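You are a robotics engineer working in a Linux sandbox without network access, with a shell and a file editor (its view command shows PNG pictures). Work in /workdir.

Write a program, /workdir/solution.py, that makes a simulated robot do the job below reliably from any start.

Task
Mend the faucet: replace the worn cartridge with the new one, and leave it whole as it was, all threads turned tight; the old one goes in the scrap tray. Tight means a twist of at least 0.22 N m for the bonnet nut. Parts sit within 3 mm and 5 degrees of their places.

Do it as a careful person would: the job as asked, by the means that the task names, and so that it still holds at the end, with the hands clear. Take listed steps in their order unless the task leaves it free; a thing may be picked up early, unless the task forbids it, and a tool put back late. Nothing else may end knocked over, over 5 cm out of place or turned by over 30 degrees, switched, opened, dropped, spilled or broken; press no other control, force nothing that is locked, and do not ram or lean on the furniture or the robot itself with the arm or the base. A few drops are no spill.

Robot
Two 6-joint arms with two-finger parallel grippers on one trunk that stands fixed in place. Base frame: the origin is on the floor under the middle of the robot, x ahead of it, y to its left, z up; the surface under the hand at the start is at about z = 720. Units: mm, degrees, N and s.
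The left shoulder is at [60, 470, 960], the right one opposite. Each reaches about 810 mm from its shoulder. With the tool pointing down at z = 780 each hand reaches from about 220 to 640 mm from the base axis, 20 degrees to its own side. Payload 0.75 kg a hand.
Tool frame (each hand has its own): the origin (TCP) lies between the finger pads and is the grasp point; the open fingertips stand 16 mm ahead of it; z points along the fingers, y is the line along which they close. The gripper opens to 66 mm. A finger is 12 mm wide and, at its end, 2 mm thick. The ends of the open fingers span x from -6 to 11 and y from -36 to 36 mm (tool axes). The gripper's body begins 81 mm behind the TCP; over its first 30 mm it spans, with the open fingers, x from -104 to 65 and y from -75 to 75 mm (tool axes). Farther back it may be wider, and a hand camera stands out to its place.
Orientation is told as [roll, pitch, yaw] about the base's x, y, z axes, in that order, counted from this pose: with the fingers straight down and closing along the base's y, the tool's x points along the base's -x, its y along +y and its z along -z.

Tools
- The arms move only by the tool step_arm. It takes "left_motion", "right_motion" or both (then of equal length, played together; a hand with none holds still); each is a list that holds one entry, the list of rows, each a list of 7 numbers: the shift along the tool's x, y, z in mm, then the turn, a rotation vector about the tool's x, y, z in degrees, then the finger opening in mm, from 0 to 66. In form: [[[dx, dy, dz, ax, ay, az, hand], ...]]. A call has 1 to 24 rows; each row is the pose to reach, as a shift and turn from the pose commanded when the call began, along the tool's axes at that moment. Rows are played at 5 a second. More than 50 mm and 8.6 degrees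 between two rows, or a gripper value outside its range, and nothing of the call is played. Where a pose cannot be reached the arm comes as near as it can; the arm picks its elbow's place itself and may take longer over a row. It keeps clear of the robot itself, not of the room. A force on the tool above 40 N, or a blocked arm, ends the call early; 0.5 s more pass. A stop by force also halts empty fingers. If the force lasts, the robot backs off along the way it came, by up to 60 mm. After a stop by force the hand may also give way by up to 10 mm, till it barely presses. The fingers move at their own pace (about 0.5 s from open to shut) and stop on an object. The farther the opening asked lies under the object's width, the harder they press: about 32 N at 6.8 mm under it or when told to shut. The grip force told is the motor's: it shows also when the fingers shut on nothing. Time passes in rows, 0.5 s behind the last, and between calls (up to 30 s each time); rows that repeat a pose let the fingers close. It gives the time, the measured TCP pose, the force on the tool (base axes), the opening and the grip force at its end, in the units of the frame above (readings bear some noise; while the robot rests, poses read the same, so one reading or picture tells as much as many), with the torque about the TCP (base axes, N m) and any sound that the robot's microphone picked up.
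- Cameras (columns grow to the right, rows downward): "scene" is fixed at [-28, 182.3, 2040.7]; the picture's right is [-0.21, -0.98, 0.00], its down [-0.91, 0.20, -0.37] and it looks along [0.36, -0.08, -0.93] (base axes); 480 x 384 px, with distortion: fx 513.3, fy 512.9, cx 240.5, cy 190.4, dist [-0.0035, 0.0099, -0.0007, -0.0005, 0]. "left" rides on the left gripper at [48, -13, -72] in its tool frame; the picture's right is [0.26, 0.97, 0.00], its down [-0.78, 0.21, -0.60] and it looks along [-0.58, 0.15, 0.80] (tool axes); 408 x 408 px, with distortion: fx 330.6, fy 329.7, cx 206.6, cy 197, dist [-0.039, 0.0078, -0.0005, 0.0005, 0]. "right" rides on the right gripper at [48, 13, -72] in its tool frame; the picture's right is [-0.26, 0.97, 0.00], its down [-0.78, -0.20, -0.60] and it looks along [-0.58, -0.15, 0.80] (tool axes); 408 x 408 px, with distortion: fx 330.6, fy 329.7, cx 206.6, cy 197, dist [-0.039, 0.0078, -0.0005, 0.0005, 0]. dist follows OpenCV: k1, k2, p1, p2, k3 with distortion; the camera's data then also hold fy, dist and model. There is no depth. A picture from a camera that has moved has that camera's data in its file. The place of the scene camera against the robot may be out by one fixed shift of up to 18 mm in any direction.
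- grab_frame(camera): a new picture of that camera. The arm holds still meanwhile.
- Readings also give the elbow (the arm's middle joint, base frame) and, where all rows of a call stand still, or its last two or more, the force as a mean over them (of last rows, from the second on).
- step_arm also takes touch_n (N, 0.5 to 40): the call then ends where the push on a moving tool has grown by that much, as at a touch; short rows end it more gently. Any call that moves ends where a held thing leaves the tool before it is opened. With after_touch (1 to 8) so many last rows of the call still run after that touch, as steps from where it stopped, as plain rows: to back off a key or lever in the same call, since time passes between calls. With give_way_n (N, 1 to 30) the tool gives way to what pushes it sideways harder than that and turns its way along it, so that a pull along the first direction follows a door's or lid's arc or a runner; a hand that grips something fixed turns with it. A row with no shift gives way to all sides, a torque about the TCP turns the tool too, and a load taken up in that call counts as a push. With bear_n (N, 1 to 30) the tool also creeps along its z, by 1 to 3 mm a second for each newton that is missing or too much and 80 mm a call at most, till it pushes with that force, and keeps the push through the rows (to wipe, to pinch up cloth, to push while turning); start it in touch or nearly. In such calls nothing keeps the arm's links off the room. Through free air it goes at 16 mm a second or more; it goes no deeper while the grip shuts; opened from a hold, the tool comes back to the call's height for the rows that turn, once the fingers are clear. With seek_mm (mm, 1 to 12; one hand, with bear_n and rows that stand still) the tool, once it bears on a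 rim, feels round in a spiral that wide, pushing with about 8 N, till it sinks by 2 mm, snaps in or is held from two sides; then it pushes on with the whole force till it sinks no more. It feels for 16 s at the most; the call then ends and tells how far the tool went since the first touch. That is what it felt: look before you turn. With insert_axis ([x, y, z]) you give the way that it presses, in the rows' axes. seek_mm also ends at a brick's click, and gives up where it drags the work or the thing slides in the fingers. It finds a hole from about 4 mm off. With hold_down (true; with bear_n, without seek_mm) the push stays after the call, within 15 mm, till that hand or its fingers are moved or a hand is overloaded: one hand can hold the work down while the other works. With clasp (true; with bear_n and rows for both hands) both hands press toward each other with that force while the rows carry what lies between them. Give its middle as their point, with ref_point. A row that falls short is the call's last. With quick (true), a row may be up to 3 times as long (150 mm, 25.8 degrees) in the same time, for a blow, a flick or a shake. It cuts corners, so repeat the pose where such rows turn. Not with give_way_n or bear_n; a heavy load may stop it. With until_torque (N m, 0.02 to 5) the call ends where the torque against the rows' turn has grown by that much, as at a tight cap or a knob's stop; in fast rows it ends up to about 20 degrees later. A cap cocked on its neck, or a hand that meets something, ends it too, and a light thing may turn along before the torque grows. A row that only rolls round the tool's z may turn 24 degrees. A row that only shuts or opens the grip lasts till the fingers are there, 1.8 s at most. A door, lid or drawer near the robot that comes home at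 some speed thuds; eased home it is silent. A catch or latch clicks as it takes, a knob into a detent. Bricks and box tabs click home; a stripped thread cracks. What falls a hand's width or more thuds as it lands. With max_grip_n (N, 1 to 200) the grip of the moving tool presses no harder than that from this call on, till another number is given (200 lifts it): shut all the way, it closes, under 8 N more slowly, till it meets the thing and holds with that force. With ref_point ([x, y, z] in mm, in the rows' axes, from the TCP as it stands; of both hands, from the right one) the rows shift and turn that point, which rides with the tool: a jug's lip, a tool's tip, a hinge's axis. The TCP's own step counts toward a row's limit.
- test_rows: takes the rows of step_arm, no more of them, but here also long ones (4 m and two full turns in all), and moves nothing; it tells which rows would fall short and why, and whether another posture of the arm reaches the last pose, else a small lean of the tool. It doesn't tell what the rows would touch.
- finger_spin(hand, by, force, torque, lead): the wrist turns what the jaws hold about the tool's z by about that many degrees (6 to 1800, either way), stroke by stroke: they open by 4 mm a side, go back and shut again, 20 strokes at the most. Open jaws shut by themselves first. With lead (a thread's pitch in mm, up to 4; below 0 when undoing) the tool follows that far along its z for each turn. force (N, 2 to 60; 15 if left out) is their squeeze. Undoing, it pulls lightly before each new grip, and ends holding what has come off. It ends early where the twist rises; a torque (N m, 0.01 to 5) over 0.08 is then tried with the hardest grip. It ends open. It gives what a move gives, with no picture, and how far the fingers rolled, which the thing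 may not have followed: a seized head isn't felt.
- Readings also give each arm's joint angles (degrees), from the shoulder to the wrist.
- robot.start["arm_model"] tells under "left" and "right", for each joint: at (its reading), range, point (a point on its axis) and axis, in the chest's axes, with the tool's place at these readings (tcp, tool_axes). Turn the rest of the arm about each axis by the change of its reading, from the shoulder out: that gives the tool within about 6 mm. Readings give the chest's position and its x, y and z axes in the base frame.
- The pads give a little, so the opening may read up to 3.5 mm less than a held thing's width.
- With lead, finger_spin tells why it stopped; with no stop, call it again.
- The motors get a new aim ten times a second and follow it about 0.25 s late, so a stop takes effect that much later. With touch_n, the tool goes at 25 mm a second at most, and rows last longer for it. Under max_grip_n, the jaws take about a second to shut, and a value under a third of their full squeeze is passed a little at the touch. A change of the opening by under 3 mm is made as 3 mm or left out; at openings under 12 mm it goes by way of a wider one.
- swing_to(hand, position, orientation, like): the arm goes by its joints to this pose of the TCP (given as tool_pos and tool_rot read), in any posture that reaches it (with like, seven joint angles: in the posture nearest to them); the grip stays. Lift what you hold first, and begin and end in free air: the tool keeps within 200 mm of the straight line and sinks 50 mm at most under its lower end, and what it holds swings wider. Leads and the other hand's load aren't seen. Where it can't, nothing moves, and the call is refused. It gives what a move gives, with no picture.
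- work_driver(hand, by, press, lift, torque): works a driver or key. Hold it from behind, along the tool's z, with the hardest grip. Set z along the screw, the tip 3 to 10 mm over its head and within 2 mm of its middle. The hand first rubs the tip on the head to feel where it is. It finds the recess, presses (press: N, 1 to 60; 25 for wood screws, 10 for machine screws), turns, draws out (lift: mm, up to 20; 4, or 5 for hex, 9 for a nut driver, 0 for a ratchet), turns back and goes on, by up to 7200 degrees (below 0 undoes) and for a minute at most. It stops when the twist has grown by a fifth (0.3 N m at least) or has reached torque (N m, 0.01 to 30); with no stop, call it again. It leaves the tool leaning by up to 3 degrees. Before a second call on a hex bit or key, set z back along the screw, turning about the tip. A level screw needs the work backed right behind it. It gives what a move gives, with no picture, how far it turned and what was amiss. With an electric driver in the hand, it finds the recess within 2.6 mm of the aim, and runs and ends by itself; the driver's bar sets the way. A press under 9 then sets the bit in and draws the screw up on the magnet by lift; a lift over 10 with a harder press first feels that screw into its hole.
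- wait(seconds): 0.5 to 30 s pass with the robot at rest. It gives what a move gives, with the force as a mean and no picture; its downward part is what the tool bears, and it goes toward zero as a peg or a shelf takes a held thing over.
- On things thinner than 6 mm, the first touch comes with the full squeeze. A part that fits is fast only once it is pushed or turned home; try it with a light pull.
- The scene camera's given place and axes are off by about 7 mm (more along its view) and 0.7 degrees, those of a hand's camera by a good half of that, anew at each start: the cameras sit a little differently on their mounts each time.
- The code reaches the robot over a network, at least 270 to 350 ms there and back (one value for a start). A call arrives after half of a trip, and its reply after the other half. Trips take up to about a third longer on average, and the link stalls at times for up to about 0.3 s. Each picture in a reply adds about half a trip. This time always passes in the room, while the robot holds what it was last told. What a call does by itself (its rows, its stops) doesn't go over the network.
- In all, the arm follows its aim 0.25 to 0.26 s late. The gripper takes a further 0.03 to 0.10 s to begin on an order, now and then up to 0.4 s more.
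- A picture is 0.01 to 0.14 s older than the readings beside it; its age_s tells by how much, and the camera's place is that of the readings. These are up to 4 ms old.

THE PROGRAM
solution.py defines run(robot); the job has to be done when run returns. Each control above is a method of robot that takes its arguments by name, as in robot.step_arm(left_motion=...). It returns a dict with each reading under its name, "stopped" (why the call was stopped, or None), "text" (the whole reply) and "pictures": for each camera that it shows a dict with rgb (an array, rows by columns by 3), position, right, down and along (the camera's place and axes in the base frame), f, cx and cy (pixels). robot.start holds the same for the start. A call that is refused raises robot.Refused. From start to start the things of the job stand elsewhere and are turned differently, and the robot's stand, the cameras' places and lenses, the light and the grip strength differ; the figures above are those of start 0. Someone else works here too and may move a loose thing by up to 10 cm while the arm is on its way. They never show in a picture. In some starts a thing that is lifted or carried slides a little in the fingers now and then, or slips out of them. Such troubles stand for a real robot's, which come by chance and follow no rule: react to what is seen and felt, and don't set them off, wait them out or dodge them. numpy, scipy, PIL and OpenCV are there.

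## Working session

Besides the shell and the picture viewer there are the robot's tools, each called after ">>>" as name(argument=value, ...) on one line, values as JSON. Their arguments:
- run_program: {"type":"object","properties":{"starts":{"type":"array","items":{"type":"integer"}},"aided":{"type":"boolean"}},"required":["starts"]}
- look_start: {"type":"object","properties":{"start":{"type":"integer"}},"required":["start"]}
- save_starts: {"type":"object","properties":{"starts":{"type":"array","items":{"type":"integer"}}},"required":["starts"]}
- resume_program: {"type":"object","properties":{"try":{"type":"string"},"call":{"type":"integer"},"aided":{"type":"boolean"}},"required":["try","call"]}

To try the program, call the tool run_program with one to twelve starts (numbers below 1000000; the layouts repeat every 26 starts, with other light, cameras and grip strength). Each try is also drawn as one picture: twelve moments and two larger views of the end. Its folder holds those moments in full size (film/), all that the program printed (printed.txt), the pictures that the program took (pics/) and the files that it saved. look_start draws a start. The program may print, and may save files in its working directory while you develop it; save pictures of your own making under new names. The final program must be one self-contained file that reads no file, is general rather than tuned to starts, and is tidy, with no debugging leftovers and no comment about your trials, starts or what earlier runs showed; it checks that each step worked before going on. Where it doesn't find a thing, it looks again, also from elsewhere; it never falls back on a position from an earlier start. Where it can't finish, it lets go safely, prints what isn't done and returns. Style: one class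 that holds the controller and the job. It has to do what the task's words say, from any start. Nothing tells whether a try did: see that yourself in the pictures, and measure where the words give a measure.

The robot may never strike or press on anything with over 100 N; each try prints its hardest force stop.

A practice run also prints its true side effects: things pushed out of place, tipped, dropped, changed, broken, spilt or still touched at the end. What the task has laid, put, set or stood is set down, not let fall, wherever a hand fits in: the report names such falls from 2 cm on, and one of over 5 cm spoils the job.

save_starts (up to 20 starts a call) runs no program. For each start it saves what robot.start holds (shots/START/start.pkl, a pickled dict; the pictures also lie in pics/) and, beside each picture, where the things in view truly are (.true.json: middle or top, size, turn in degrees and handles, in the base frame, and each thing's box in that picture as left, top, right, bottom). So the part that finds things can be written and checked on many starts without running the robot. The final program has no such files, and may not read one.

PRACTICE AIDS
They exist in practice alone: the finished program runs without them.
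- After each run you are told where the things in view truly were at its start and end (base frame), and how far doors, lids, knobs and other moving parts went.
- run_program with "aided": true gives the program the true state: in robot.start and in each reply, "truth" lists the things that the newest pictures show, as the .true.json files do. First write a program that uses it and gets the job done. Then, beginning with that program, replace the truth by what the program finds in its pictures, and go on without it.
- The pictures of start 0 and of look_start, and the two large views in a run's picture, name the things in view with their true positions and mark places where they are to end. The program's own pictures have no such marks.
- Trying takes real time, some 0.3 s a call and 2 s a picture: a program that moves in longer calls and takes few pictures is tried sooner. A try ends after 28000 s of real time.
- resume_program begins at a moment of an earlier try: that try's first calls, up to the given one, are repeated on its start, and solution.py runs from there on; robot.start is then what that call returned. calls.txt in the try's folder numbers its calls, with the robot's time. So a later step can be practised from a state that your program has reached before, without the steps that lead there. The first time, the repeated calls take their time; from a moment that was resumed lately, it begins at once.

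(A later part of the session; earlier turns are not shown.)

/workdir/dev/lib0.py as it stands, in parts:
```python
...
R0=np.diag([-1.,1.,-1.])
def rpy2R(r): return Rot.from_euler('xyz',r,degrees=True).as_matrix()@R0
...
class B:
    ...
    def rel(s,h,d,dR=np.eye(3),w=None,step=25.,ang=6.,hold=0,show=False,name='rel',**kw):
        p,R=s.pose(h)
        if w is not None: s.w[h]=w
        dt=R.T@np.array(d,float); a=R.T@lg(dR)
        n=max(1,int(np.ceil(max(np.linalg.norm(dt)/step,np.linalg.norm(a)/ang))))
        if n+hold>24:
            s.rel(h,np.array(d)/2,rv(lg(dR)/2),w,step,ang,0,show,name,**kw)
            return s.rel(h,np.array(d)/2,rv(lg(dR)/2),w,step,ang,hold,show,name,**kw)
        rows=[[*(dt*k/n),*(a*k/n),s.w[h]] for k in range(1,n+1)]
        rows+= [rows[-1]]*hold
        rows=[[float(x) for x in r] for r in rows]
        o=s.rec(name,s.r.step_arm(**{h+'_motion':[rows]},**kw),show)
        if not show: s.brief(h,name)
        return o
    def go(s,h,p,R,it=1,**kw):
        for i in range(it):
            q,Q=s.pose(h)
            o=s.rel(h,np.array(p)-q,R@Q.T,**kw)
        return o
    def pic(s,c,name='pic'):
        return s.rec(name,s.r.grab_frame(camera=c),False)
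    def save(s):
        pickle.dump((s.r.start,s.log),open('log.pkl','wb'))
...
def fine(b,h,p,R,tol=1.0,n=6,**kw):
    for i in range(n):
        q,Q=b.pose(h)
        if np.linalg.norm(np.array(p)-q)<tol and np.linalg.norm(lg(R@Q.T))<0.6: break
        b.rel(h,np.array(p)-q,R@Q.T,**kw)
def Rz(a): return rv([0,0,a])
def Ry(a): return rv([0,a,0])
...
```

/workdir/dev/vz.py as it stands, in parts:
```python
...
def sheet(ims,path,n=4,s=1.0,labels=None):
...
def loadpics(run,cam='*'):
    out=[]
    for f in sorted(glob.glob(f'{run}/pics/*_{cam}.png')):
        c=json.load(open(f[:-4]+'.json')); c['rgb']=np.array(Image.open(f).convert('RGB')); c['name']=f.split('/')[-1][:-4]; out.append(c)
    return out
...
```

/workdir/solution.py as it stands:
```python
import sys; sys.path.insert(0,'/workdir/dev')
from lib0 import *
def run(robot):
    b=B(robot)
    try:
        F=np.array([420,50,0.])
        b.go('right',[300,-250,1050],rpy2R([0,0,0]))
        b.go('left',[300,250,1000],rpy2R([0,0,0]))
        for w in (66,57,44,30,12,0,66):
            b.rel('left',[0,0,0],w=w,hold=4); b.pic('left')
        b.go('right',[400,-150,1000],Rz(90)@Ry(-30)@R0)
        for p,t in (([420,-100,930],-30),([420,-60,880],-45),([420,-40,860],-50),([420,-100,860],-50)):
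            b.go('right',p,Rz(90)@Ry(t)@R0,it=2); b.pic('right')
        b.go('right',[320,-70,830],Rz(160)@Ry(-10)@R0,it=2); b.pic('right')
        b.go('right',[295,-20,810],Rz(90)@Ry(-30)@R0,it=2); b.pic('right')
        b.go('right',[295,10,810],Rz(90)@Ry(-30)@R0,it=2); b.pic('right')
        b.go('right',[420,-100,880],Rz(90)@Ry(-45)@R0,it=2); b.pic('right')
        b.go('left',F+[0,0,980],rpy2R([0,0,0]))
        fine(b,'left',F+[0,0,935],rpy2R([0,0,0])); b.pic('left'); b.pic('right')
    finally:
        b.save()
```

View /workdir/v/t.png

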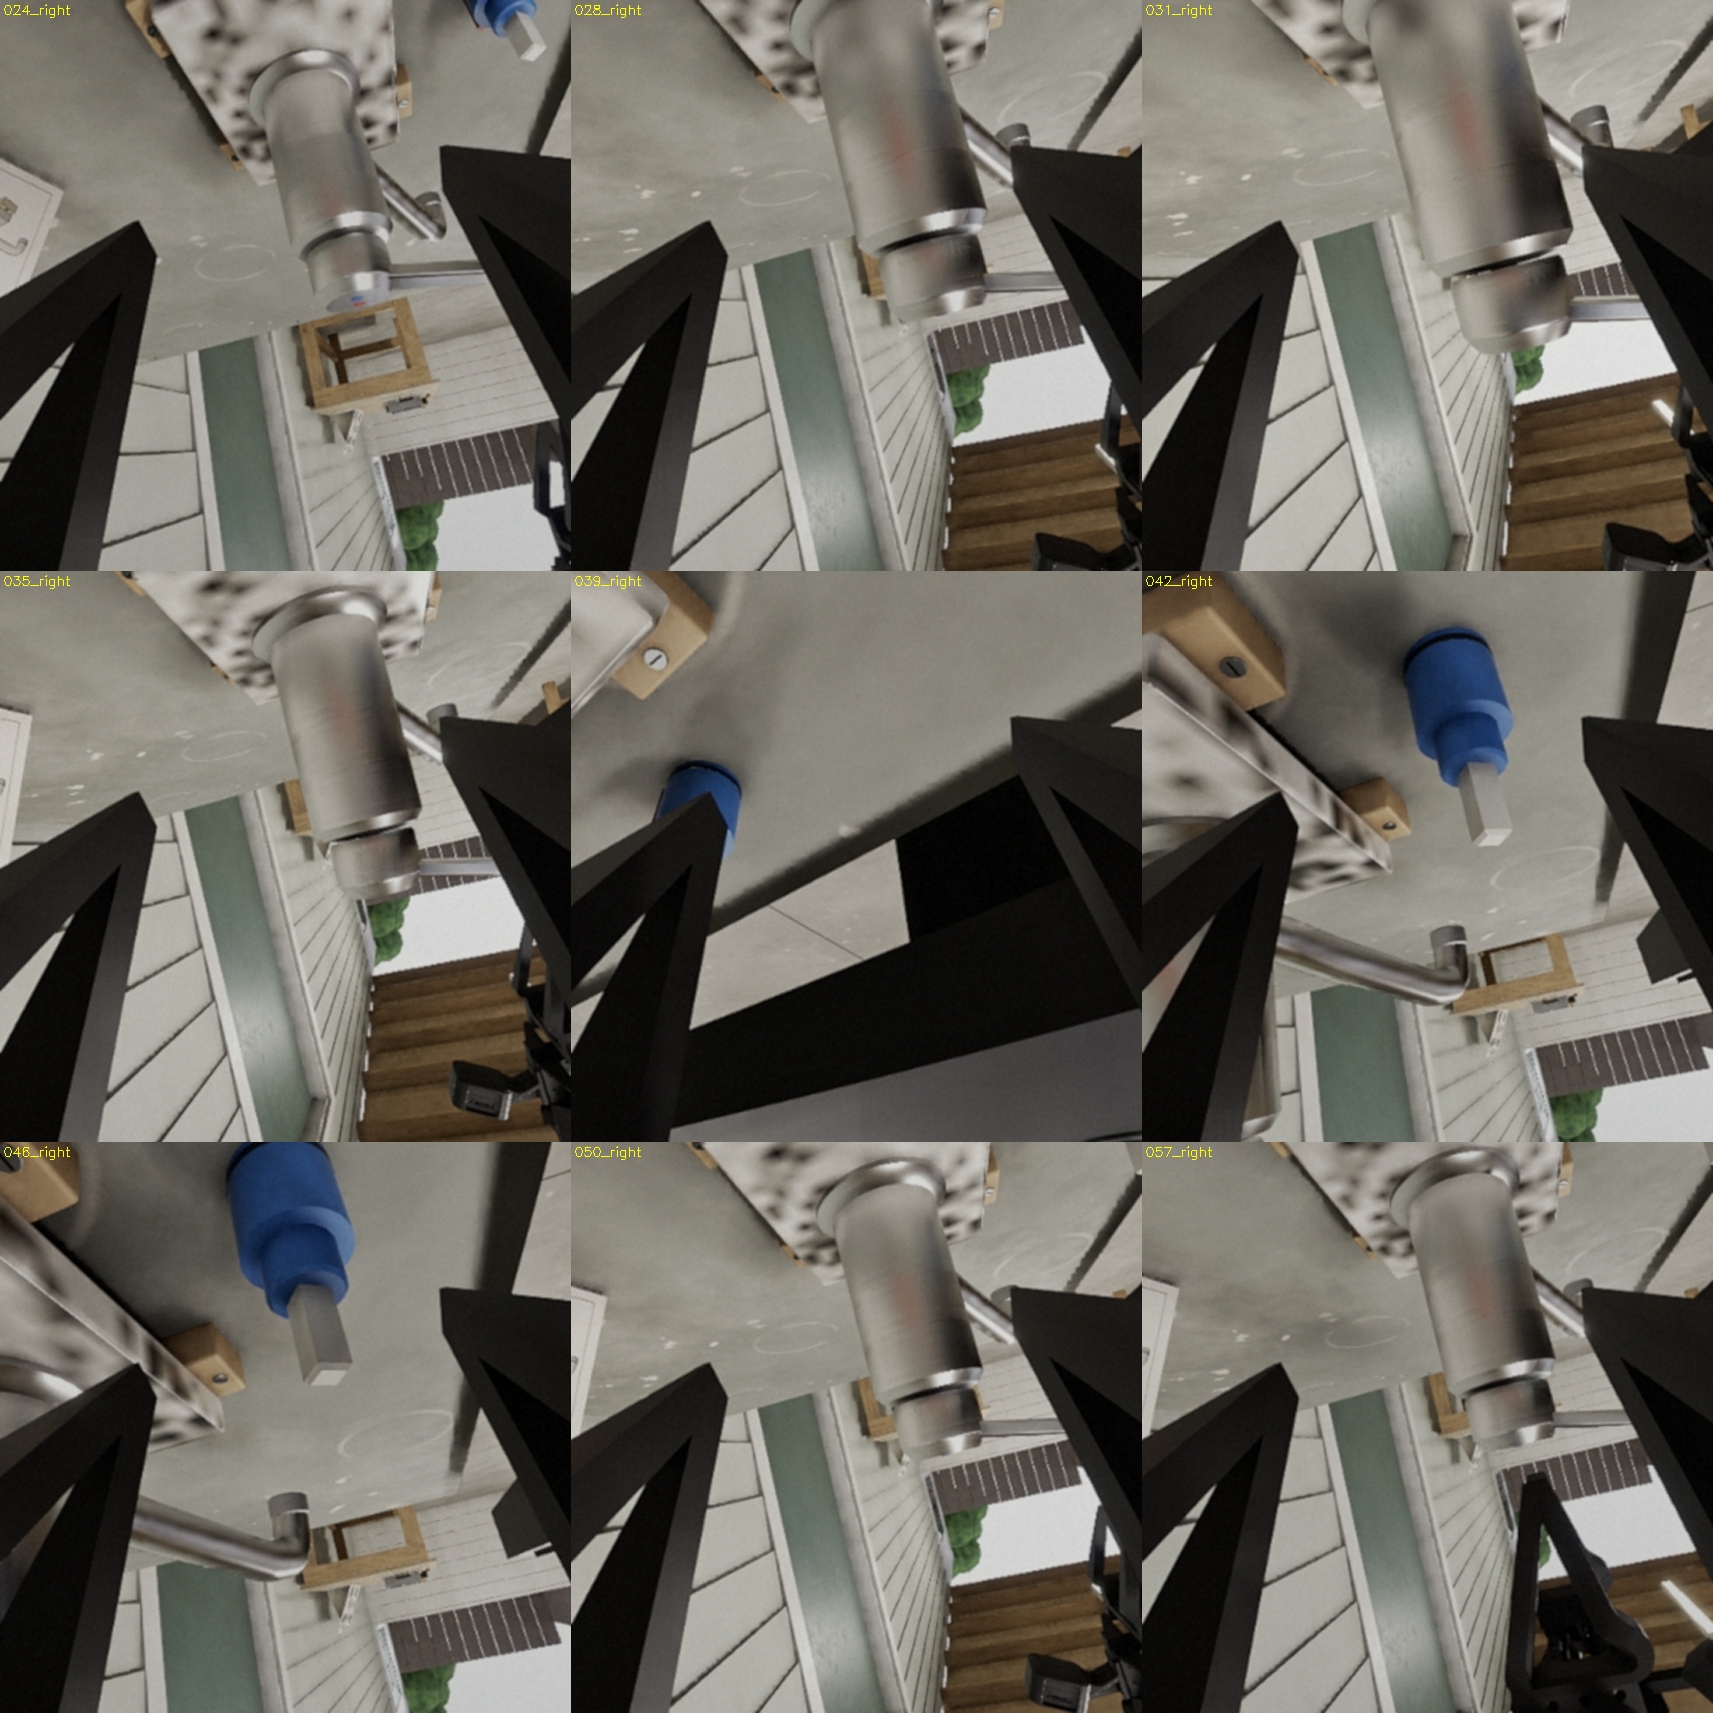

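View /workdir/v/l.png

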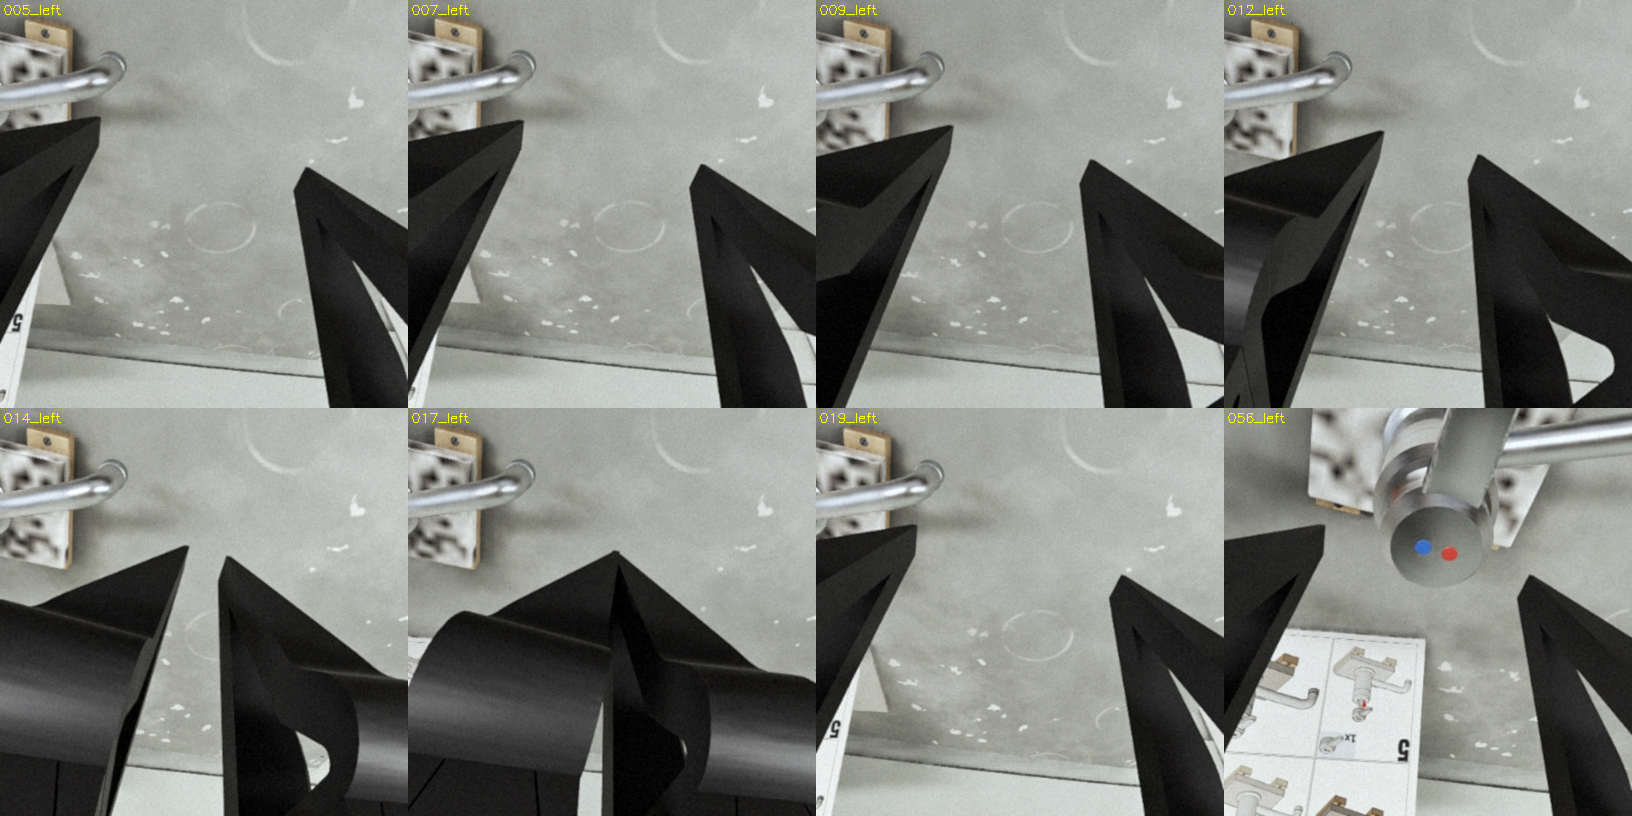

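```bash
cd /workdir; cat > dev/e3.py <<'EOF'
import sys; sys.path.insert(0,'/workdir/dev')
from lib0 import *
def T(o): print('   truth',[(t['name'],t['centre'],t['yaw'],t['tilt'],t['size']) for t in o.get('truth',[]) if 'centre' in t and 'leaf' not in t['name'] and 'tray' not in t['name']])
def run(robot):
    b=B(robot)
    try:
        F=np.array([418,48,0.]); D=rpy2R([0,0,0])
        b.go('right',[420,-130,920],Rz(90)@Ry(-40)@R0,it=2)
        fine(b,'left',F+[0,0,910],D); b.pic('left')
        fine(b,'left',F+[0,0,896],D); b.pic('left'); b.pic('right')
        b.rel('left',[0,0,0],w=0,hold=4,show=True); b.pic('left'); T(b.pic('right'))
        for i in range(8):
            o=b.rel('left',[0,0,10],step=5); print([l for l in o['text'].split('\n') if not l.startswith(('left_','right_','chest','t:'))])
            if i in(2,4,7): b.pic('left'); T(b.pic('right'))
    finally:
        b.save()
EOF
cp dev/e3.py solution.py
```

```text
(no output)
```

>>> resume_program(try="004_start4", call=45, aided=true)

```text
start 4: the program ran to its end; ended at 93 s after 34 calls; force stops 0; side effects: faucet lever is still touched; picture: runs/005_start4/film.png
truly, at the start (base frame, mm): new cartridge middle [295.0, 37.0, 758.0], turned 145.0 degrees; trim dome middle [420.0, 50.0, 856.0], turned -90.0 degrees; faucet lever middle [389.0, 50.0, 892.0], turned -90.0 degrees; scrap tray top [410.0, -240.0, 724.0], turned -90.0 degrees; scrap tray middle [410.0, -240.0, 734.0], turned -90.0 degrees
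truly, at the end (base frame, mm): new cartridge middle [295.0, 37.0, 758.0], turned 145.0 degrees; bonnet nut middle [420.0, 50.0, 852.0], turned -90.0 degrees; trim dome middle [420.0, 50.0, 856.0], turned -90.0 degrees; faucet lever middle [387.0, 48.0, 964.0], turned -90.0 degrees; worn cartridge middle [419.0, 50.0, 853.0], turned -90.0 degrees; scrap tray top [410.0, -240.0, 724.0], turned -90.0 degrees; scrap tray middle [410.0, -240.0, 734.0], turned -90.0 degrees; faucet leaflet middle [770.0, -88.0, 853.0], turned -80.0 degrees
[44.0, 105.0, 38.0])]
rel left t 80.8 p [420.0, 54.0, 893.4] r [1.0, 0.5, 1.0] F [-10.2, 14.6, -8.9] M [-0.34, -0.3, 0.17] w 43.2 30.9 stop None
["left joints allow a turn about the tool's z of: [220.0, -120.0]"]
rel left t 82.1 p [419.5, 53.3, 901.1] r [1.1, 0.9, 0.5] F [-7.3, 11.8, -6.0] M [-0.19, -0.15, 0.08] w 43.2 30.7 stop None
["left joints allow a turn about the tool's z of: [220.0, -120.0]", 'heard: pop']
rel left t 83.3 p [419.5, 53.4, 908.9] r [1.2, 1.0, 0.4] F [-4.6, 7.1, -7.9] M [-0.19, -0.17, 0.04] w 43.2 31.0 stop None
["left joints allow a turn about the tool's z of: [220.0, -120.0]"]
   truth [('new cartridge', [295.0, 37.0, 758.0], 145.0, 0, [35.0, 38.0, 77.0]), ('trim dome', [420.0, 50.0, 856.0], -90.0, 0, [57.0, 56.0, 32.0]), ('faucet lever', [389.0, 49.0, 908.0], -90.0, 0, [44.0, 105.0, 38.0]), ('worn cartridge', [419.0, 50.0, 853.0], -90.0, 0, [35.0, 38.0, 77.0])]
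rel left t 85.5 p [417.8, 52.1, 919.0] r [1.3, 1.1, 0.3] F [-5.4, 6.8, -7.7] M [-0.21, -0.18, -0.02] w 43.2 31.1 stop None
["left joints allow a turn about the tool's z of: [220.0, -120.0]"]
rel left t 86.9 p [417.5, 52.5, 926.7] r [1.5, 1.2, 0.3] F [-3.1, 5.1, -7.0] M [-0.22, -0.2, 0.02] w 43.2 30.8 stop None
["left joints allow a turn about the tool's z of: [220.0, -120.0]"]
   truth [('new cartridge', [295.0, 37.0, 758.0], 145.0, 0, [35.0, 38.0, 77.0]), ('trim dome', [420.0, 50.0, 856.0], -90.0, 0, [57.0, 56.0, 32.0]), ('faucet lever', [387.0, 49.0, 926.0], -90.0, 1, [44.0, 105.0, 38.0]), ('worn cartridge', [419.0, 50.0, 853.0], -90.0, 0, [35.0, 38.0, 77.0])]
rel left t 89.3 p [417.3, 52.1, 938.7] r [1.4, 1.1, 0.3] F [-5.1, 6.6, -7.7] M [-0.21, -0.19, 0.01] w 43.2 31.0 stop None
["left joints allow a turn about the tool's z of: [220.0, -120.0]"]
rel left t 90.5 p [417.8, 51.4, 952.5] r [1.0, 0.8, 0.3] F [-7.5, 9.5, -7.0] M [-0.26, -0.18, -0.02] w 43.2 30.7 stop None
["left joints allow a turn about the tool's z of: [220.0, -120.0]"]
rel left t 92.0 p [417.6, 51.7, 965.0] r [0.8, 0.7, 0.3] F [-8.6, 11.3, -7.4] M [-0.22, -0.16, 0.0] w 43.2 31.4 stop None
["left joints allow a turn about the tool's z of: [220.0, -120.0]"]
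   truth [('new cartridge', [295.0, 37.0, 758.0], 145.0, 0, [35.0, 38.0, 77.0]), ('bonnet nut', [420.0, 50.0, 852.0], -90.0, 0, [51.0, 50.0, 22.0]), ('trim dome', [420.0, 50.0, 856.0], -90.0, 0, [57.0, 56.0, 32.0]), ('faucet lever', [387.0, 48.0, 964.0], -90.0, 0, [44.0, 105.0, 38.0]), ('worn cartridge', [419.0, 50.0, 853.0], -90.0, 0, [35.0, 38.0, 77.0])]
```

```bash
cd /workdir; head -c 2500 runs/005_start4/printed.txt; tail -3 runs/005_start4/calls.txt; cat > dev/sh.py <<'EOF'
import sys; sys.path.insert(0,'/workdir/dev')
from vz import *
run=glob.glob('/workdir/runs/%03d_*'%int(sys.argv[1]))[0]; cam=sys.argv[2]; n=int(sys.argv[3]); s=float(sys.argv[4])
P=loadpics(run,cam if cam!='all' else '*')
if len(sys.argv)>5:
    a,b=map(int,sys.argv[5].split(':')); P=[c for c in P if a<=int(c['name'].split('_')[0])<=b]
else: P=[c for c in P if not c['name'].startswith('000')]
sheet([c['rgb'] for c in P],'/workdir/v/t.png',n,s,[c['name'] for c in P]); print([c['name'] for c in P])
EOF
python3 dev/sh.py 5 all 4 1
```

```text
rel right t 61.8 p [419.6, -129.3, 918.2] r [0.1, -40.1, 89.8] F [0.9, 2.2, -6.7] M [0.01, -0.21, -0.2] w 66.0 0.0 stop None
rel right t 62.8 p [419.8, -129.8, 918.7] r [0.2, -40.1, 89.8] F [0.7, 0.9, -6.0] M [0.01, -0.22, -0.19] w 66.0 0.0 stop None
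rel left t 64.0 p [421.0, 50.0, 919.2] r [-0.5, -0.4, -0.2] F [12.1, -12.9, 1.8] M [0.14, 0.25, 0.01] w 65.7 0.1 stop None
rel left t 65.0 p [418.3, 48.3, 914.6] r [-0.3, -0.6, 0.3] F [10.0, -10.5, 3.6] M [0.14, 0.18, -0.01] w 65.7 0.0 stop None
rel left t 66.1 p [416.9, 47.4, 914.5] r [-0.5, -0.3, 0.0] F [2.7, -3.4, 1.7] M [0.24, 0.13, 0.01] w 65.7 0.1 stop None
rel left t 67.1 p [417.2, 47.5, 912.8] r [-0.1, -0.1, -0.1] F [-13.1, 16.9, -3.8] M [-0.24, -0.06, -0.02] w 65.7 0.1 stop None
rel left t 68.1 p [417.7, 47.1, 912.3] r [-0.2, -0.2, -0.1] F [-0.2, -0.5, 3.4] M [0.14, 0.23, -0.01] w 65.7 0.1 stop None
rel left t 69.1 p [418.1, 46.4, 911.3] r [-0.4, -0.3, -0.1] F [3.1, -4.0, 3.9] M [0.14, 0.21, 0.03] w 65.7 0.0 stop None
rel left t 70.6 p [417.0, 48.2, 896.8] r [0.1, 0.1, -0.1] F [2.4, -4.0, 4.2] M [0.17, 0.12, 0.01] w 65.7 0.0 stop None
rel left t 71.6 p [417.5, 48.7, 894.2] r [0.2, 0.1, -0.1] F [-0.4, -0.2, 2.9] M [0.23, 0.17, 0.0] w 65.7 0.2 stop None
rel left t 72.6 p [418.0, 48.3, 893.1] r [0.1, 0.1, 0.0] F [-0.2, -1.6, 2.9] M [0.16, 0.22, 0.01] w 65.7 0.0 stop None
rel left t 73.7 p [417.7, 48.8, 893.0] r [0.3, 0.2, 0.1] F [-9.5, 11.4, -2.4] M [-0.27, -0.1, -0.01] w 65.7 0.2 stop None
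rel left t 74.7 p [418.7, 47.8, 898.0] r [0.1, 0.1, 0.1] F [-13.4, 15.6, -3.3] M [-0.28, -0.11, -0.05] w 65.7 0.1 stop None
rel left t 75.7 p [419.0, 47.1, 893.9] r [-0.1, -0.1, 0.1] F [6.3, -7.7, 3.8] M [0.27, 0.13, 0.02] w 65.7 0.1 stop None
rel | t: 78.6 ; left_tool_pos: [420.2, 53.9, 893.2] ; left_tool_rot: [1.0, 0.5, 1.0] ; left_ft_force: [0.3, 1.5, 8.2] ; left_mean force: [-0.93, 2.88, 5.7] ; left_moment: [0.58, 0.26, 0.21] ; left_width: 43.2 ; left_finger_force: 31.0 ; left_joint angles: [49.2, 45.6, 0.0, 51.0, -0.2, 84.5, 50.2] ; left_elbow: [226.8, 276.1, 1126.8] ; right_tool_pos: [421.7, -130.0, 924.3] ; right_tool_rot: [-0.5, -40.3, 90.4] ; right_ft_force: [2.4, 2.2, -3.6] ; right_mean force: [2.26, 1.83, -3.39] ; right_moment: [0.05, -0.05, -0.13] ; right_width: 66.0 ; right_finger_force: 0.0 ; right_joint angles: [30.3, 19.4, 0.0, 99.8, 47.7, 48.7, -88.7] ; right_elbow: [194.9, -390.8, 1222.8] ; left joints allow a turn about the tool's z of: [220.0, -120.0] ; chest position: [-0.3, 0.1, 960.1] ; chest ax77 92.0 s step_arm
78 92.3 s grab_frame
79 92.7 s grab_frame
['067_left', '075_left', '076_right', '078_left', '079_right', '084_left', '085_right', '089_left', '090_right', '095_left', '096_right']
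```

View /workdir/v/t.png

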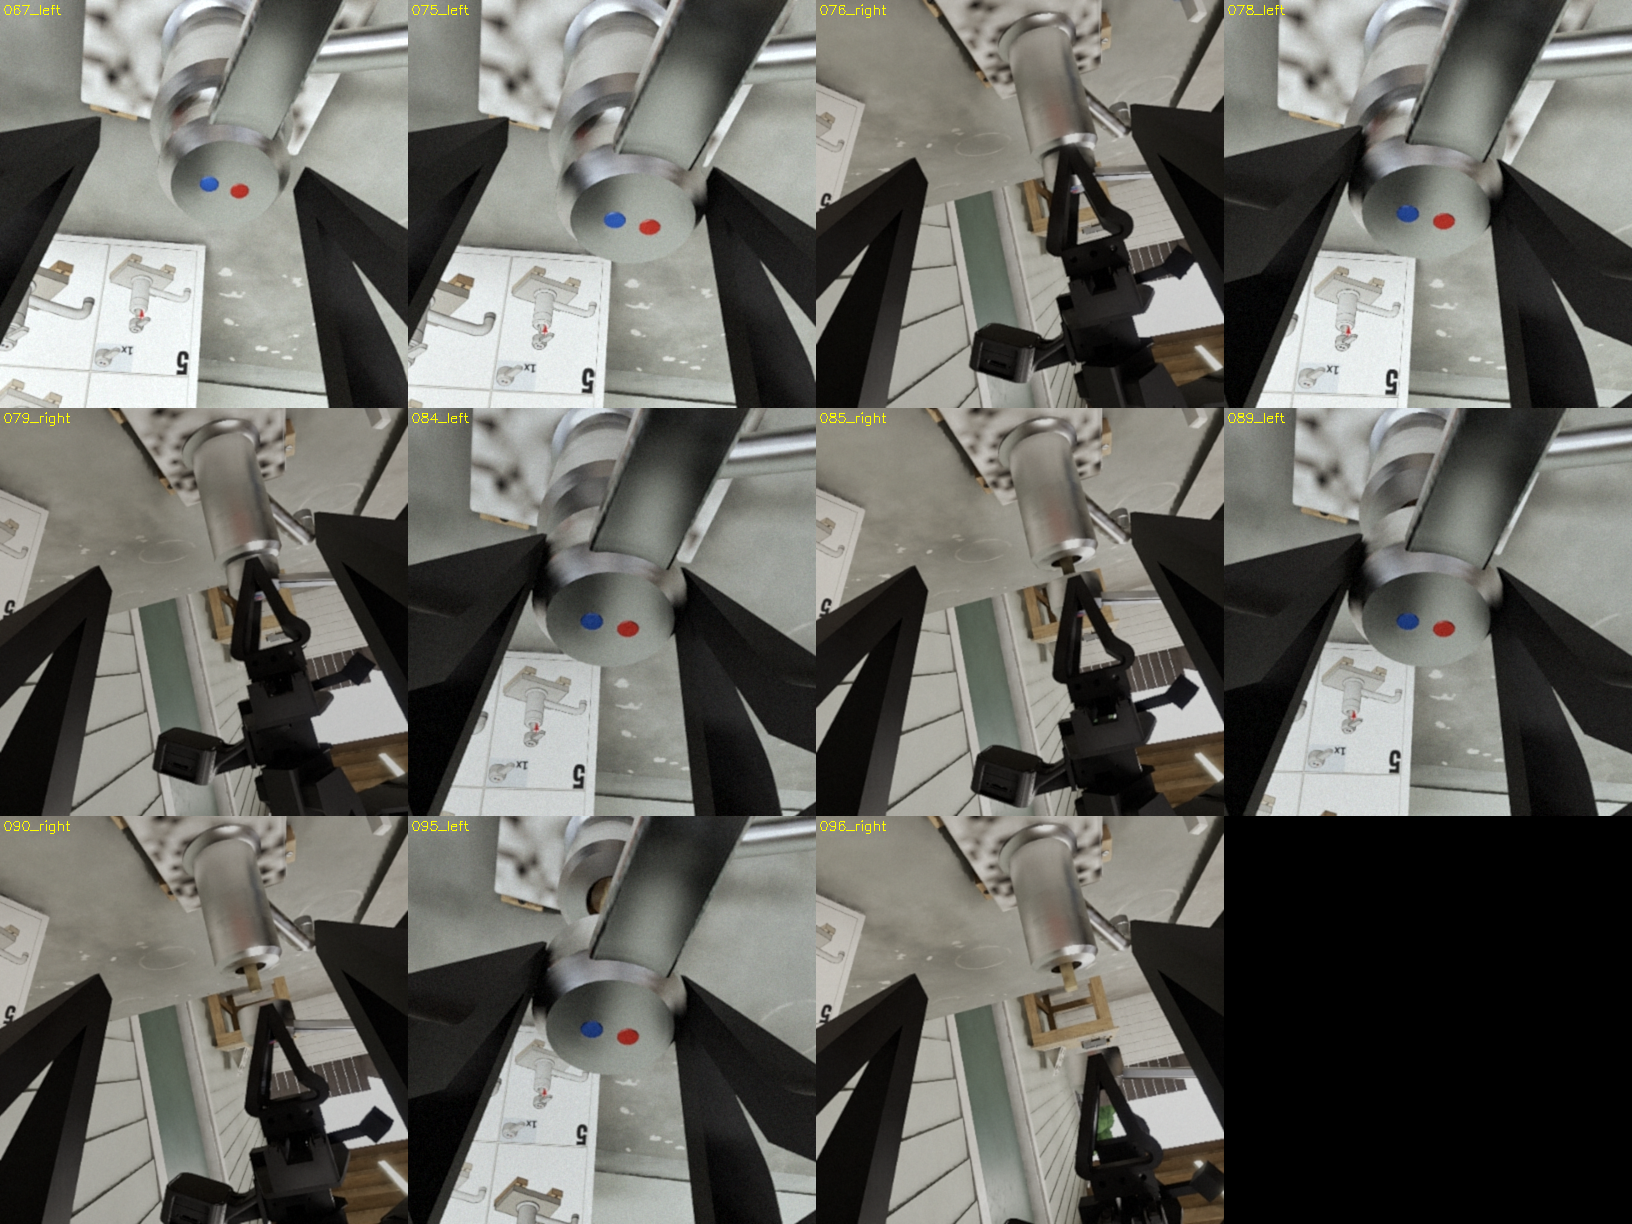

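```bash
cd /workdir; cat >> dev/lib0.py <<'EOF'
def T(o): print('   truth',[(t['name'],t['centre'],t['yaw'],t['tilt']) for t in o.get('truth',[]) if 'centre' in t and 'leaf' not in t['name'] and 'tray' not in t['name']])
def X(o):
    l=[l for l in o['text'].split('\n') if not l.startswith(('left_','right_','chest','t:')) and 'joints allow' not in l]
    if l: print('   >>',l)
D=rpy2R([0,0,0])
EOF
sed -i "s/        if not show: s.brief(h,name)/        if not show: s.brief(h,name); X(o)/" dev/lib0.py
cat > dev/e4.py <<'EOF'
import sys; sys.path.insert(0,'/workdir/dev')
from lib0 import *
def run(robot):
    b=B(robot); b.w['left']=0
    b.last=robot.wait(seconds=0.5)
    try:
        F=np.array([420,52,0.])
        b.go('left',[380,30,1000],D)
        b.go('right',[380,-50,920],Rz(90)@Ry(-80)@R0,it=2); b.pic('right')
        b.go('right',[420,-130,920],Rz(90)@Ry(-40)@R0,it=2)
        b.go('left',[320,340,960],D); b.go('left',[320,340,790],D,it=2); T(b.pic('left'))
        b.rel('left',[0,0,-65],step=4,touch_n=4); T(b.pic('left'))
        b.rel('left',[0,0,0],w=66,hold=3); T(b.pic('left'))
        b.rel('left',[0,0,70]);T(b.pic('left')); b.rel('left',[0,0,150])
        b.go('left',F+[0,0,950],D,it=2); b.pic('left')
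        fine(b,'left',F+[0,0,905],D,n=3); b.pic('left')
        fine(b,'left',F+[0,0,885],D,n=3); b.pic('left')
        fine(b,'left',F+[0,0,862],D,n=3); b.pic('left'); b.pic('right')
        b.rel('left',[0,0,0],w=0,hold=4); b.pic('left')
        for i in range(8):
            o=b.rel('left',[0,0,10],step=5)
            if i in(2,7): b.pic('left'); T(b.pic('right'))
        b.go('left',[380,30,1000],D)
        b.go('right',[380,-50,920],Rz(90)@Ry(-80)@R0,it=2); b.pic('right')
        b.go('right',[420,-130,920],Rz(90)@Ry(-40)@R0,it=2)
        b.go('left',[420,340,960],D); b.go('left',[420,340,790],D,it=2); T(b.pic('left'))
        b.rel('left',[0,0,-65],step=4,touch_n=4); T(b.pic('left'))
        b.rel('left',[0,0,0],w=66,hold=3); T(b.pic('left'))
        b.rel('left',[0,0,70]);T(b.pic('left')); b.rel('left',[0,0,150])
        b.go('left',F+[0,0,950],D,it=2); b.pic('left')
        fine(b,'left',F+[0,0,905],D,n=3); T(b.pic('left'))
        b.go('right',[420,-40,870],Rz(90)@Ry(-45)@R0,it=2) if False else None
        b.pic('right')
    finally:
        b.save()
EOF
cp dev/e4.py solution.py
```

```text
(no output)
```

>>> resume_program(try="005_start4", call=77, aided=true)

```text
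start 4: the program ran to its end; ended at 184 s after 73 calls; force stops 0; side effects: none; picture: runs/006_start4/film.png
truly, at the start (base frame, mm): new cartridge middle [295.0, 37.0, 758.0], turned 145.0 degrees; trim dome middle [420.0, 50.0, 856.0], turned -90.0 degrees; faucet lever middle [389.0, 50.0, 892.0], turned -90.0 degrees; scrap tray top [410.0, -240.0, 724.0], turned -90.0 degrees; scrap tray middle [410.0, -240.0, 734.0], turned -90.0 degrees
truly, at the end (base frame, mm): new cartridge middle [295.0, 37.0, 758.0], turned 145.0 degrees; bonnet nut middle [420.0, 50.0, 852.0], turned -90.0 degrees; trim dome middle [397.0, 354.0, 736.0], turned -86.0 degrees; faucet lever middle [287.0, 339.0, 739.0], turned -93.0 degrees; worn cartridge middle [419.0, 50.0, 853.0], turned -90.0 degrees; scrap tray top [410.0, -240.0, 724.0], turned -90.0 degrees; scrap tray middle [410.0, -240.0, 734.0], turned -90.0 degrees; faucet leaflet middle [770.0, -88.0, 853.0], turned -80.0 degrees
.0, 37.0, 758.0], 145.0, 0), ('trim dome', [421.0, 339.0, 788.0], -91.0, 1), ('faucet lever', [287.0, 339.0, 739.0], -93.0, 0), ('worn cartridge', [419.0, 50.0, 853.0], -90.0, 0)]
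rel left t 168.1 p [417.1, 342.1, 780.4] r [0.6, 0.7, 0.2] F [-3.0, 1.3, -3.1] M [-0.08, -0.27, -0.01] w 55.9 30.9 stop stopped in row 4 (left hand): the force on the tool changed by as much as was asked; the commanded pose now lies on the row's line, as far along as the tool got
   >> ["stopped in row 4 (left hand): the force on the tool changed by as much as was asked; the commanded pose now lies on the row's line, as far along as the tool got"]
   truth [('new cartridge', [295.0, 37.0, 758.0], 145.0, 0), ('trim dome', [419.0, 339.0, 780.0], -91.0, 1), ('faucet lever', [287.0, 339.0, 739.0], -93.0, 0), ('worn cartridge', [419.0, 50.0, 853.0], -90.0, 0)]
rel left t 170.8 p [417.4, 342.4, 780.6] r [0.6, 0.6, 0.1] F [-0.5, 0.0, 0.8] M [0.01, 0.06, 0.02] w 65.9 0.0 stop None
   truth [('new cartridge', [295.0, 37.0, 758.0], 145.0, 0), ('trim dome', [397.0, 354.0, 736.0], -86.0, 0), ('faucet lever', [287.0, 339.0, 739.0], -93.0, 0), ('worn cartridge', [419.0, 50.0, 853.0], -90.0, 0)]
rel left t 172.7 p [412.8, 344.0, 842.9] r [0.7, 1.1, 0.2] F [-1.9, 0.3, -6.2] M [0.0, -0.27, -0.04] w 65.9 0.0 stop None
   truth [('new cartridge', [295.0, 37.0, 758.0], 145.0, 0), ('trim dome', [397.0, 354.0, 736.0], -86.0, 0), ('faucet lever', [287.0, 339.0, 739.0], -93.0, 0), ('worn cartridge', [419.0, 50.0, 853.0], -90.0, 0)]
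rel left t 175.2 p [413.8, 342.0, 991.9] r [0.9, 1.3, 0.3] F [0.4, -0.9, -6.6] M [-0.11, -0.2, 0.04] w 65.9 0.0 stop None
rel left t 178.4 p [424.2, 55.0, 965.6] r [-0.2, -1.6, -0.2] F [-14.1, 15.1, -5.4] M [-0.17, -0.09, -0.05] w 65.9 0.0 stop None
rel left t 179.4 p [421.5, 50.4, 955.0] r [-0.5, -0.6, -0.2] F [4.0, -3.2, 4.8] M [0.23, 0.09, -0.02] w 65.9 0.0 stop None
rel left t 181.3 p [418.8, 51.1, 906.6] r [0.2, 0.1, 0.2] F [3.3, -2.8, 5.0] M [0.22, 0.14, -0.01] w 65.9 0.1 stop None
rel left t 182.3 p [418.7, 51.4, 903.9] r [0.2, 0.1, 0.2] F [3.5, -3.8, 4.8] M [0.21, 0.16, 0.0] w 65.9 0.0 stop None
rel left t 183.3 p [418.8, 51.5, 901.6] r [0.0, 0.2, -0.3] F [4.6, -4.8, 3.9] M [0.25, 0.1, 0.07] w 65.9 0.1 stop None
   truth [('new cartridge', [295.0, 37.0, 758.0], 145.0, 0), ('bonnet nut', [420.0, 50.0, 852.0], -90.0, 0), ('trim dome', [397.0, 354.0, 736.0], -86.0, 0), ('faucet lever', [287.0, 339.0, 739.0], -93.0, 0), ('worn cartridge', [419.0, 50.0, 853.0], -90.0, 0)]
```

```bash
cd /workdir; grep -v '^rel right' runs/006_start4/printed.txt | cut -c1-230 | sed "s/('new cartridge', \[295.0, 37.0, 758.0\], 145.0, 0), //" | sed -n 4,42p; python3 dev/sh.py 6 all 6 0.75
```

```text
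rel left t 108.4 p [321.1, 340.0, 789.8] r [-0.2, -0.4, 0.1] F [2.0, -0.6, 2.9] M [-0.01, 0.03, 0.0] w 43.2 31.1 stop None
   truth [('trim dome', [420.0, 50.0, 856.0], -90.0, 0), ('faucet lever', [290.0, 339.0, 788.0], -93.0, 1), ('worn cartridge', [419.0, 50.0, 853.0], -90.0, 0)]
rel left t 112.7 p [318.6, 341.4, 739.8] r [0.1, 0.0, 0.0] F [1.7, -0.9, -1.7] M [-0.25, -0.31, -0.05] w 43.0 30.2 stop stopped in row 15 (left hand): the force on the tool changed by as much as was asked; the commanded pose now l
   >> ["stopped in row 15 (left hand): the force on the tool changed by as much as was asked; the commanded pose now lies on the row's line, as far along as the tool got"]
   truth [('trim dome', [420.0, 50.0, 856.0], -90.0, 0), ('faucet lever', [288.0, 339.0, 739.0], -93.0, 0), ('worn cartridge', [419.0, 50.0, 853.0], -90.0, 0)]
rel left t 114.9 p [317.0, 343.1, 740.2] r [0.7, 0.4, 0.1] F [-1.2, 1.3, -1.8] M [-0.18, -0.25, 0.03] w 66.0 0.1 stop None
   truth [('trim dome', [420.0, 50.0, 856.0], -90.0, 0), ('faucet lever', [287.0, 339.0, 739.0], -93.0, 0), ('worn cartridge', [419.0, 50.0, 853.0], -90.0, 0)]
rel left t 116.8 p [312.3, 345.0, 803.9] r [1.0, 1.6, 0.1] F [-2.0, 0.6, -7.7] M [-0.02, -0.23, -0.06] w 66.0 0.1 stop None
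   truth [('trim dome', [420.0, 50.0, 856.0], -90.0, 0), ('faucet lever', [287.0, 339.0, 739.0], -93.0, 0), ('worn cartridge', [419.0, 50.0, 853.0], -90.0, 0)]
rel left t 119.3 p [312.0, 346.0, 951.3] r [1.0, 1.6, 0.1] F [-0.5, -0.3, -6.8] M [-0.03, -0.2, -0.01] w 66.0 0.1 stop None
rel left t 122.8 p [422.0, 52.5, 964.8] r [-0.3, -1.2, 0.1] F [-13.2, 16.1, -5.4] M [-0.18, -0.06, -0.08] w 66.0 0.0 stop None
rel left t 124.0 p [421.5, 51.1, 954.5] r [0.0, -0.5, 0.0] F [3.6, -3.5, 4.7] M [0.25, 0.12, -0.01] w 66.0 0.2 stop None
rel left t 125.8 p [419.5, 50.2, 904.4] r [-0.1, 0.2, 0.0] F [2.9, -3.5, 4.3] M [0.24, 0.07, 0.05] w 66.0 0.0 stop None
rel left t 127.0 p [418.8, 51.6, 900.6] r [0.2, 0.4, 0.0] F [3.6, -4.7, 2.9] M [0.26, 0.12, 0.06] w 66.0 0.0 stop None
rel left t 128.1 p [419.0, 53.0, 897.6] r [0.4, 0.5, 0.0] F [7.1, -8.6, 2.6] M [0.14, 0.17, 0.01] w 66.0 0.0 stop None
rel left t 129.6 p [420.5, 51.7, 889.3] r [-0.1, -0.3, -0.1] F [6.0, -7.7, 2.5] M [0.16, 0.22, 0.05] w 66.0 0.1 stop None
rel left t 130.6 p [419.8, 52.6, 883.9] r [-0.1, -0.2, -0.1] F [6.5, -8.2, 4.1] M [0.16, 0.23, 0.03] w 66.0 0.0 stop None
rel left t 131.7 p [419.2, 53.4, 884.6] r [0.2, 0.0, -0.1] F [-10.5, 12.5, -1.9] M [-0.24, -0.14, 0.02] w 66.0 0.2 stop None
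rel left t 133.1 p [421.2, 49.9, 873.0] r [-0.7, -0.3, 0.0] F [1.0, -0.9, 5.7] M [0.29, 0.14, 0.03] w 66.0 0.1 stop None
rel left t 134.1 p [421.1, 52.0, 859.8] r [-0.2, -0.2, 0.0] F [3.6, -3.2, 3.5] M [0.12, 0.23, -0.01] w 66.0 0.1 stop None
rel left t 135.2 p [418.8, 54.1, 857.3] r [0.5, 0.5, 0.0] F [-12.8, 14.5, -1.1] M [-0.16, -0.18, -0.01] w 66.0 0.1 stop None
rel left t 138.1 p [418.9, 53.8, 857.5] r [0.5, 0.4, 0.1] F [-5.0, 7.1, 0.9] M [0.0, 0.09, -0.03] w 55.9 30.7 stop None
   >> ['heard: pop']
rel left t 139.8 p [418.6, 54.6, 860.5] r [0.9, 0.7, 0.1] F [-8.2, 8.8, -3.3] M [-0.27, -0.19, 0.0] w 55.9 30.5 stop None
rel left t 141.0 p [418.4, 54.3, 866.8] r [1.2, 0.9, 0.0] F [-6.3, 8.4, -4.4] M [-0.25, -0.15, 0.03] w 55.9 31.0 stop None
rel left t 142.2 p [417.4, 55.7, 870.4] r [1.7, 1.4, 0.1] F [-5.8, 5.3, -4.9] M [-0.21, -0.17, 0.0] w 55.9 30.6 stop None
   truth [('bonnet nut', [420.0, 50.0, 852.0], -90.0, 0), ('trim dome', [418.0, 51.0, 870.0], -90.0, 2), ('faucet lever', [287.0, 339.0, 739.0], -93.0, 0), ('worn cartridge', [419
rel left t 144.4 p [416.3, 56.4, 875.6] r [2.1, 1.8, 0.1] F [-2.5, 4.1, -5.5] M [-0.23, -0.16, -0.01] w 55.9 31.0 stop None
rel left t 145.8 p [416.7, 55.7, 884.2] r [2.2, 1.8, 0.0] F [-1.7, 2.4, -6.5] M [-0.23, -0.15, 0.03] w 55.9 31.0 stop None
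rel left t 147.0 p [416.0, 56.3, 891.8] r [2.5, 2.0, 0.1] F [-1.3, 1.1, -6.3] M [-0.23, -0.17, -0.02] w 55.9 31.1 stop None
rel left t 148.2 p [416.0, 56.3, 901.8] r [2.5, 2.0, 0.0] F [-0.1, 0.7, -5.9] M [-0.22, -0.14, -0.03] w 55.9 31.0 stop None
rel left t 149.4 p [416.3, 55.9, 912.1] r [2.5, 2.0, 0.0] F [-0.5, 0.3, -6.3] M [-0.21, -0.17, -0.04] w 55.9 30.8 stop None
   truth [('bonnet nut', [420.0, 50.0, 852.0], -90.0, 0), ('trim dome', [417.0, 52.0, 911.0], -90.0, 2), ('faucet lever', [287.0, 339.0, 739.0], -93.0, 0), ('worn cartridge', [419
rel left t 152.2 p [381.2, 31.4, 1000.0] r [-0.2, -0.2, 0.2] F [-1.9, 2.6, -6.1] M [-0.21, -0.18, -0.02] w 55.9 30.4 stop None
rel left t 162.6 p [417.5, 337.3, 964.9] r [-1.3, 0.2, -0.2] F [12.4, -4.3, 1.0] M [0.12, 0.25, -0.01] w 55.9 30.7 stop None
rel left t 165.0 p [427.0, 338.6, 800.5] r [-1.0, -1.6, 0.0] F [3.0, -1.0, 3.1] M [0.02, 0.28, 0.02] w 55.9 31.1 stop None
rel left t 166.0 p [420.8, 341.4, 790.7] r [0.1, -0.4, 0.2] F [0.3, 1.6, 3.3] M [-0.11, -0.1, 0.01] w 55.9 31.4 stop None
   truth [('trim dome', [421.0, 339.0, 788.0], -91.0, 1), ('faucet lever', [287.0, 339.0, 739.0], -93.0, 0), ('worn cartridge', [419.0, 50.0, 853.0], -90.0, 0)]
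rel left t 168.1 p [417.1, 342.1, 780.4] r [0.6, 0.7, 0.2] F [-3.0, 1.3, -3.1] M [-0.08, -0.27, -0.01] w 55.9 30.9 stop stopped in row 4 (left hand): the force on the tool changed by as much as was asked; the commanded pose now li
['102_right', '109_left', '112_left', '114_left', '116_left', '121_left', '126_left', '130_left', '135_left', '136_right', '138_left', '143_left', '144_right', '151_left', '152_right', '156_right', '163_left', '166_left', '168_left', '170_left', '175_left', '179_left', '180_right']
```

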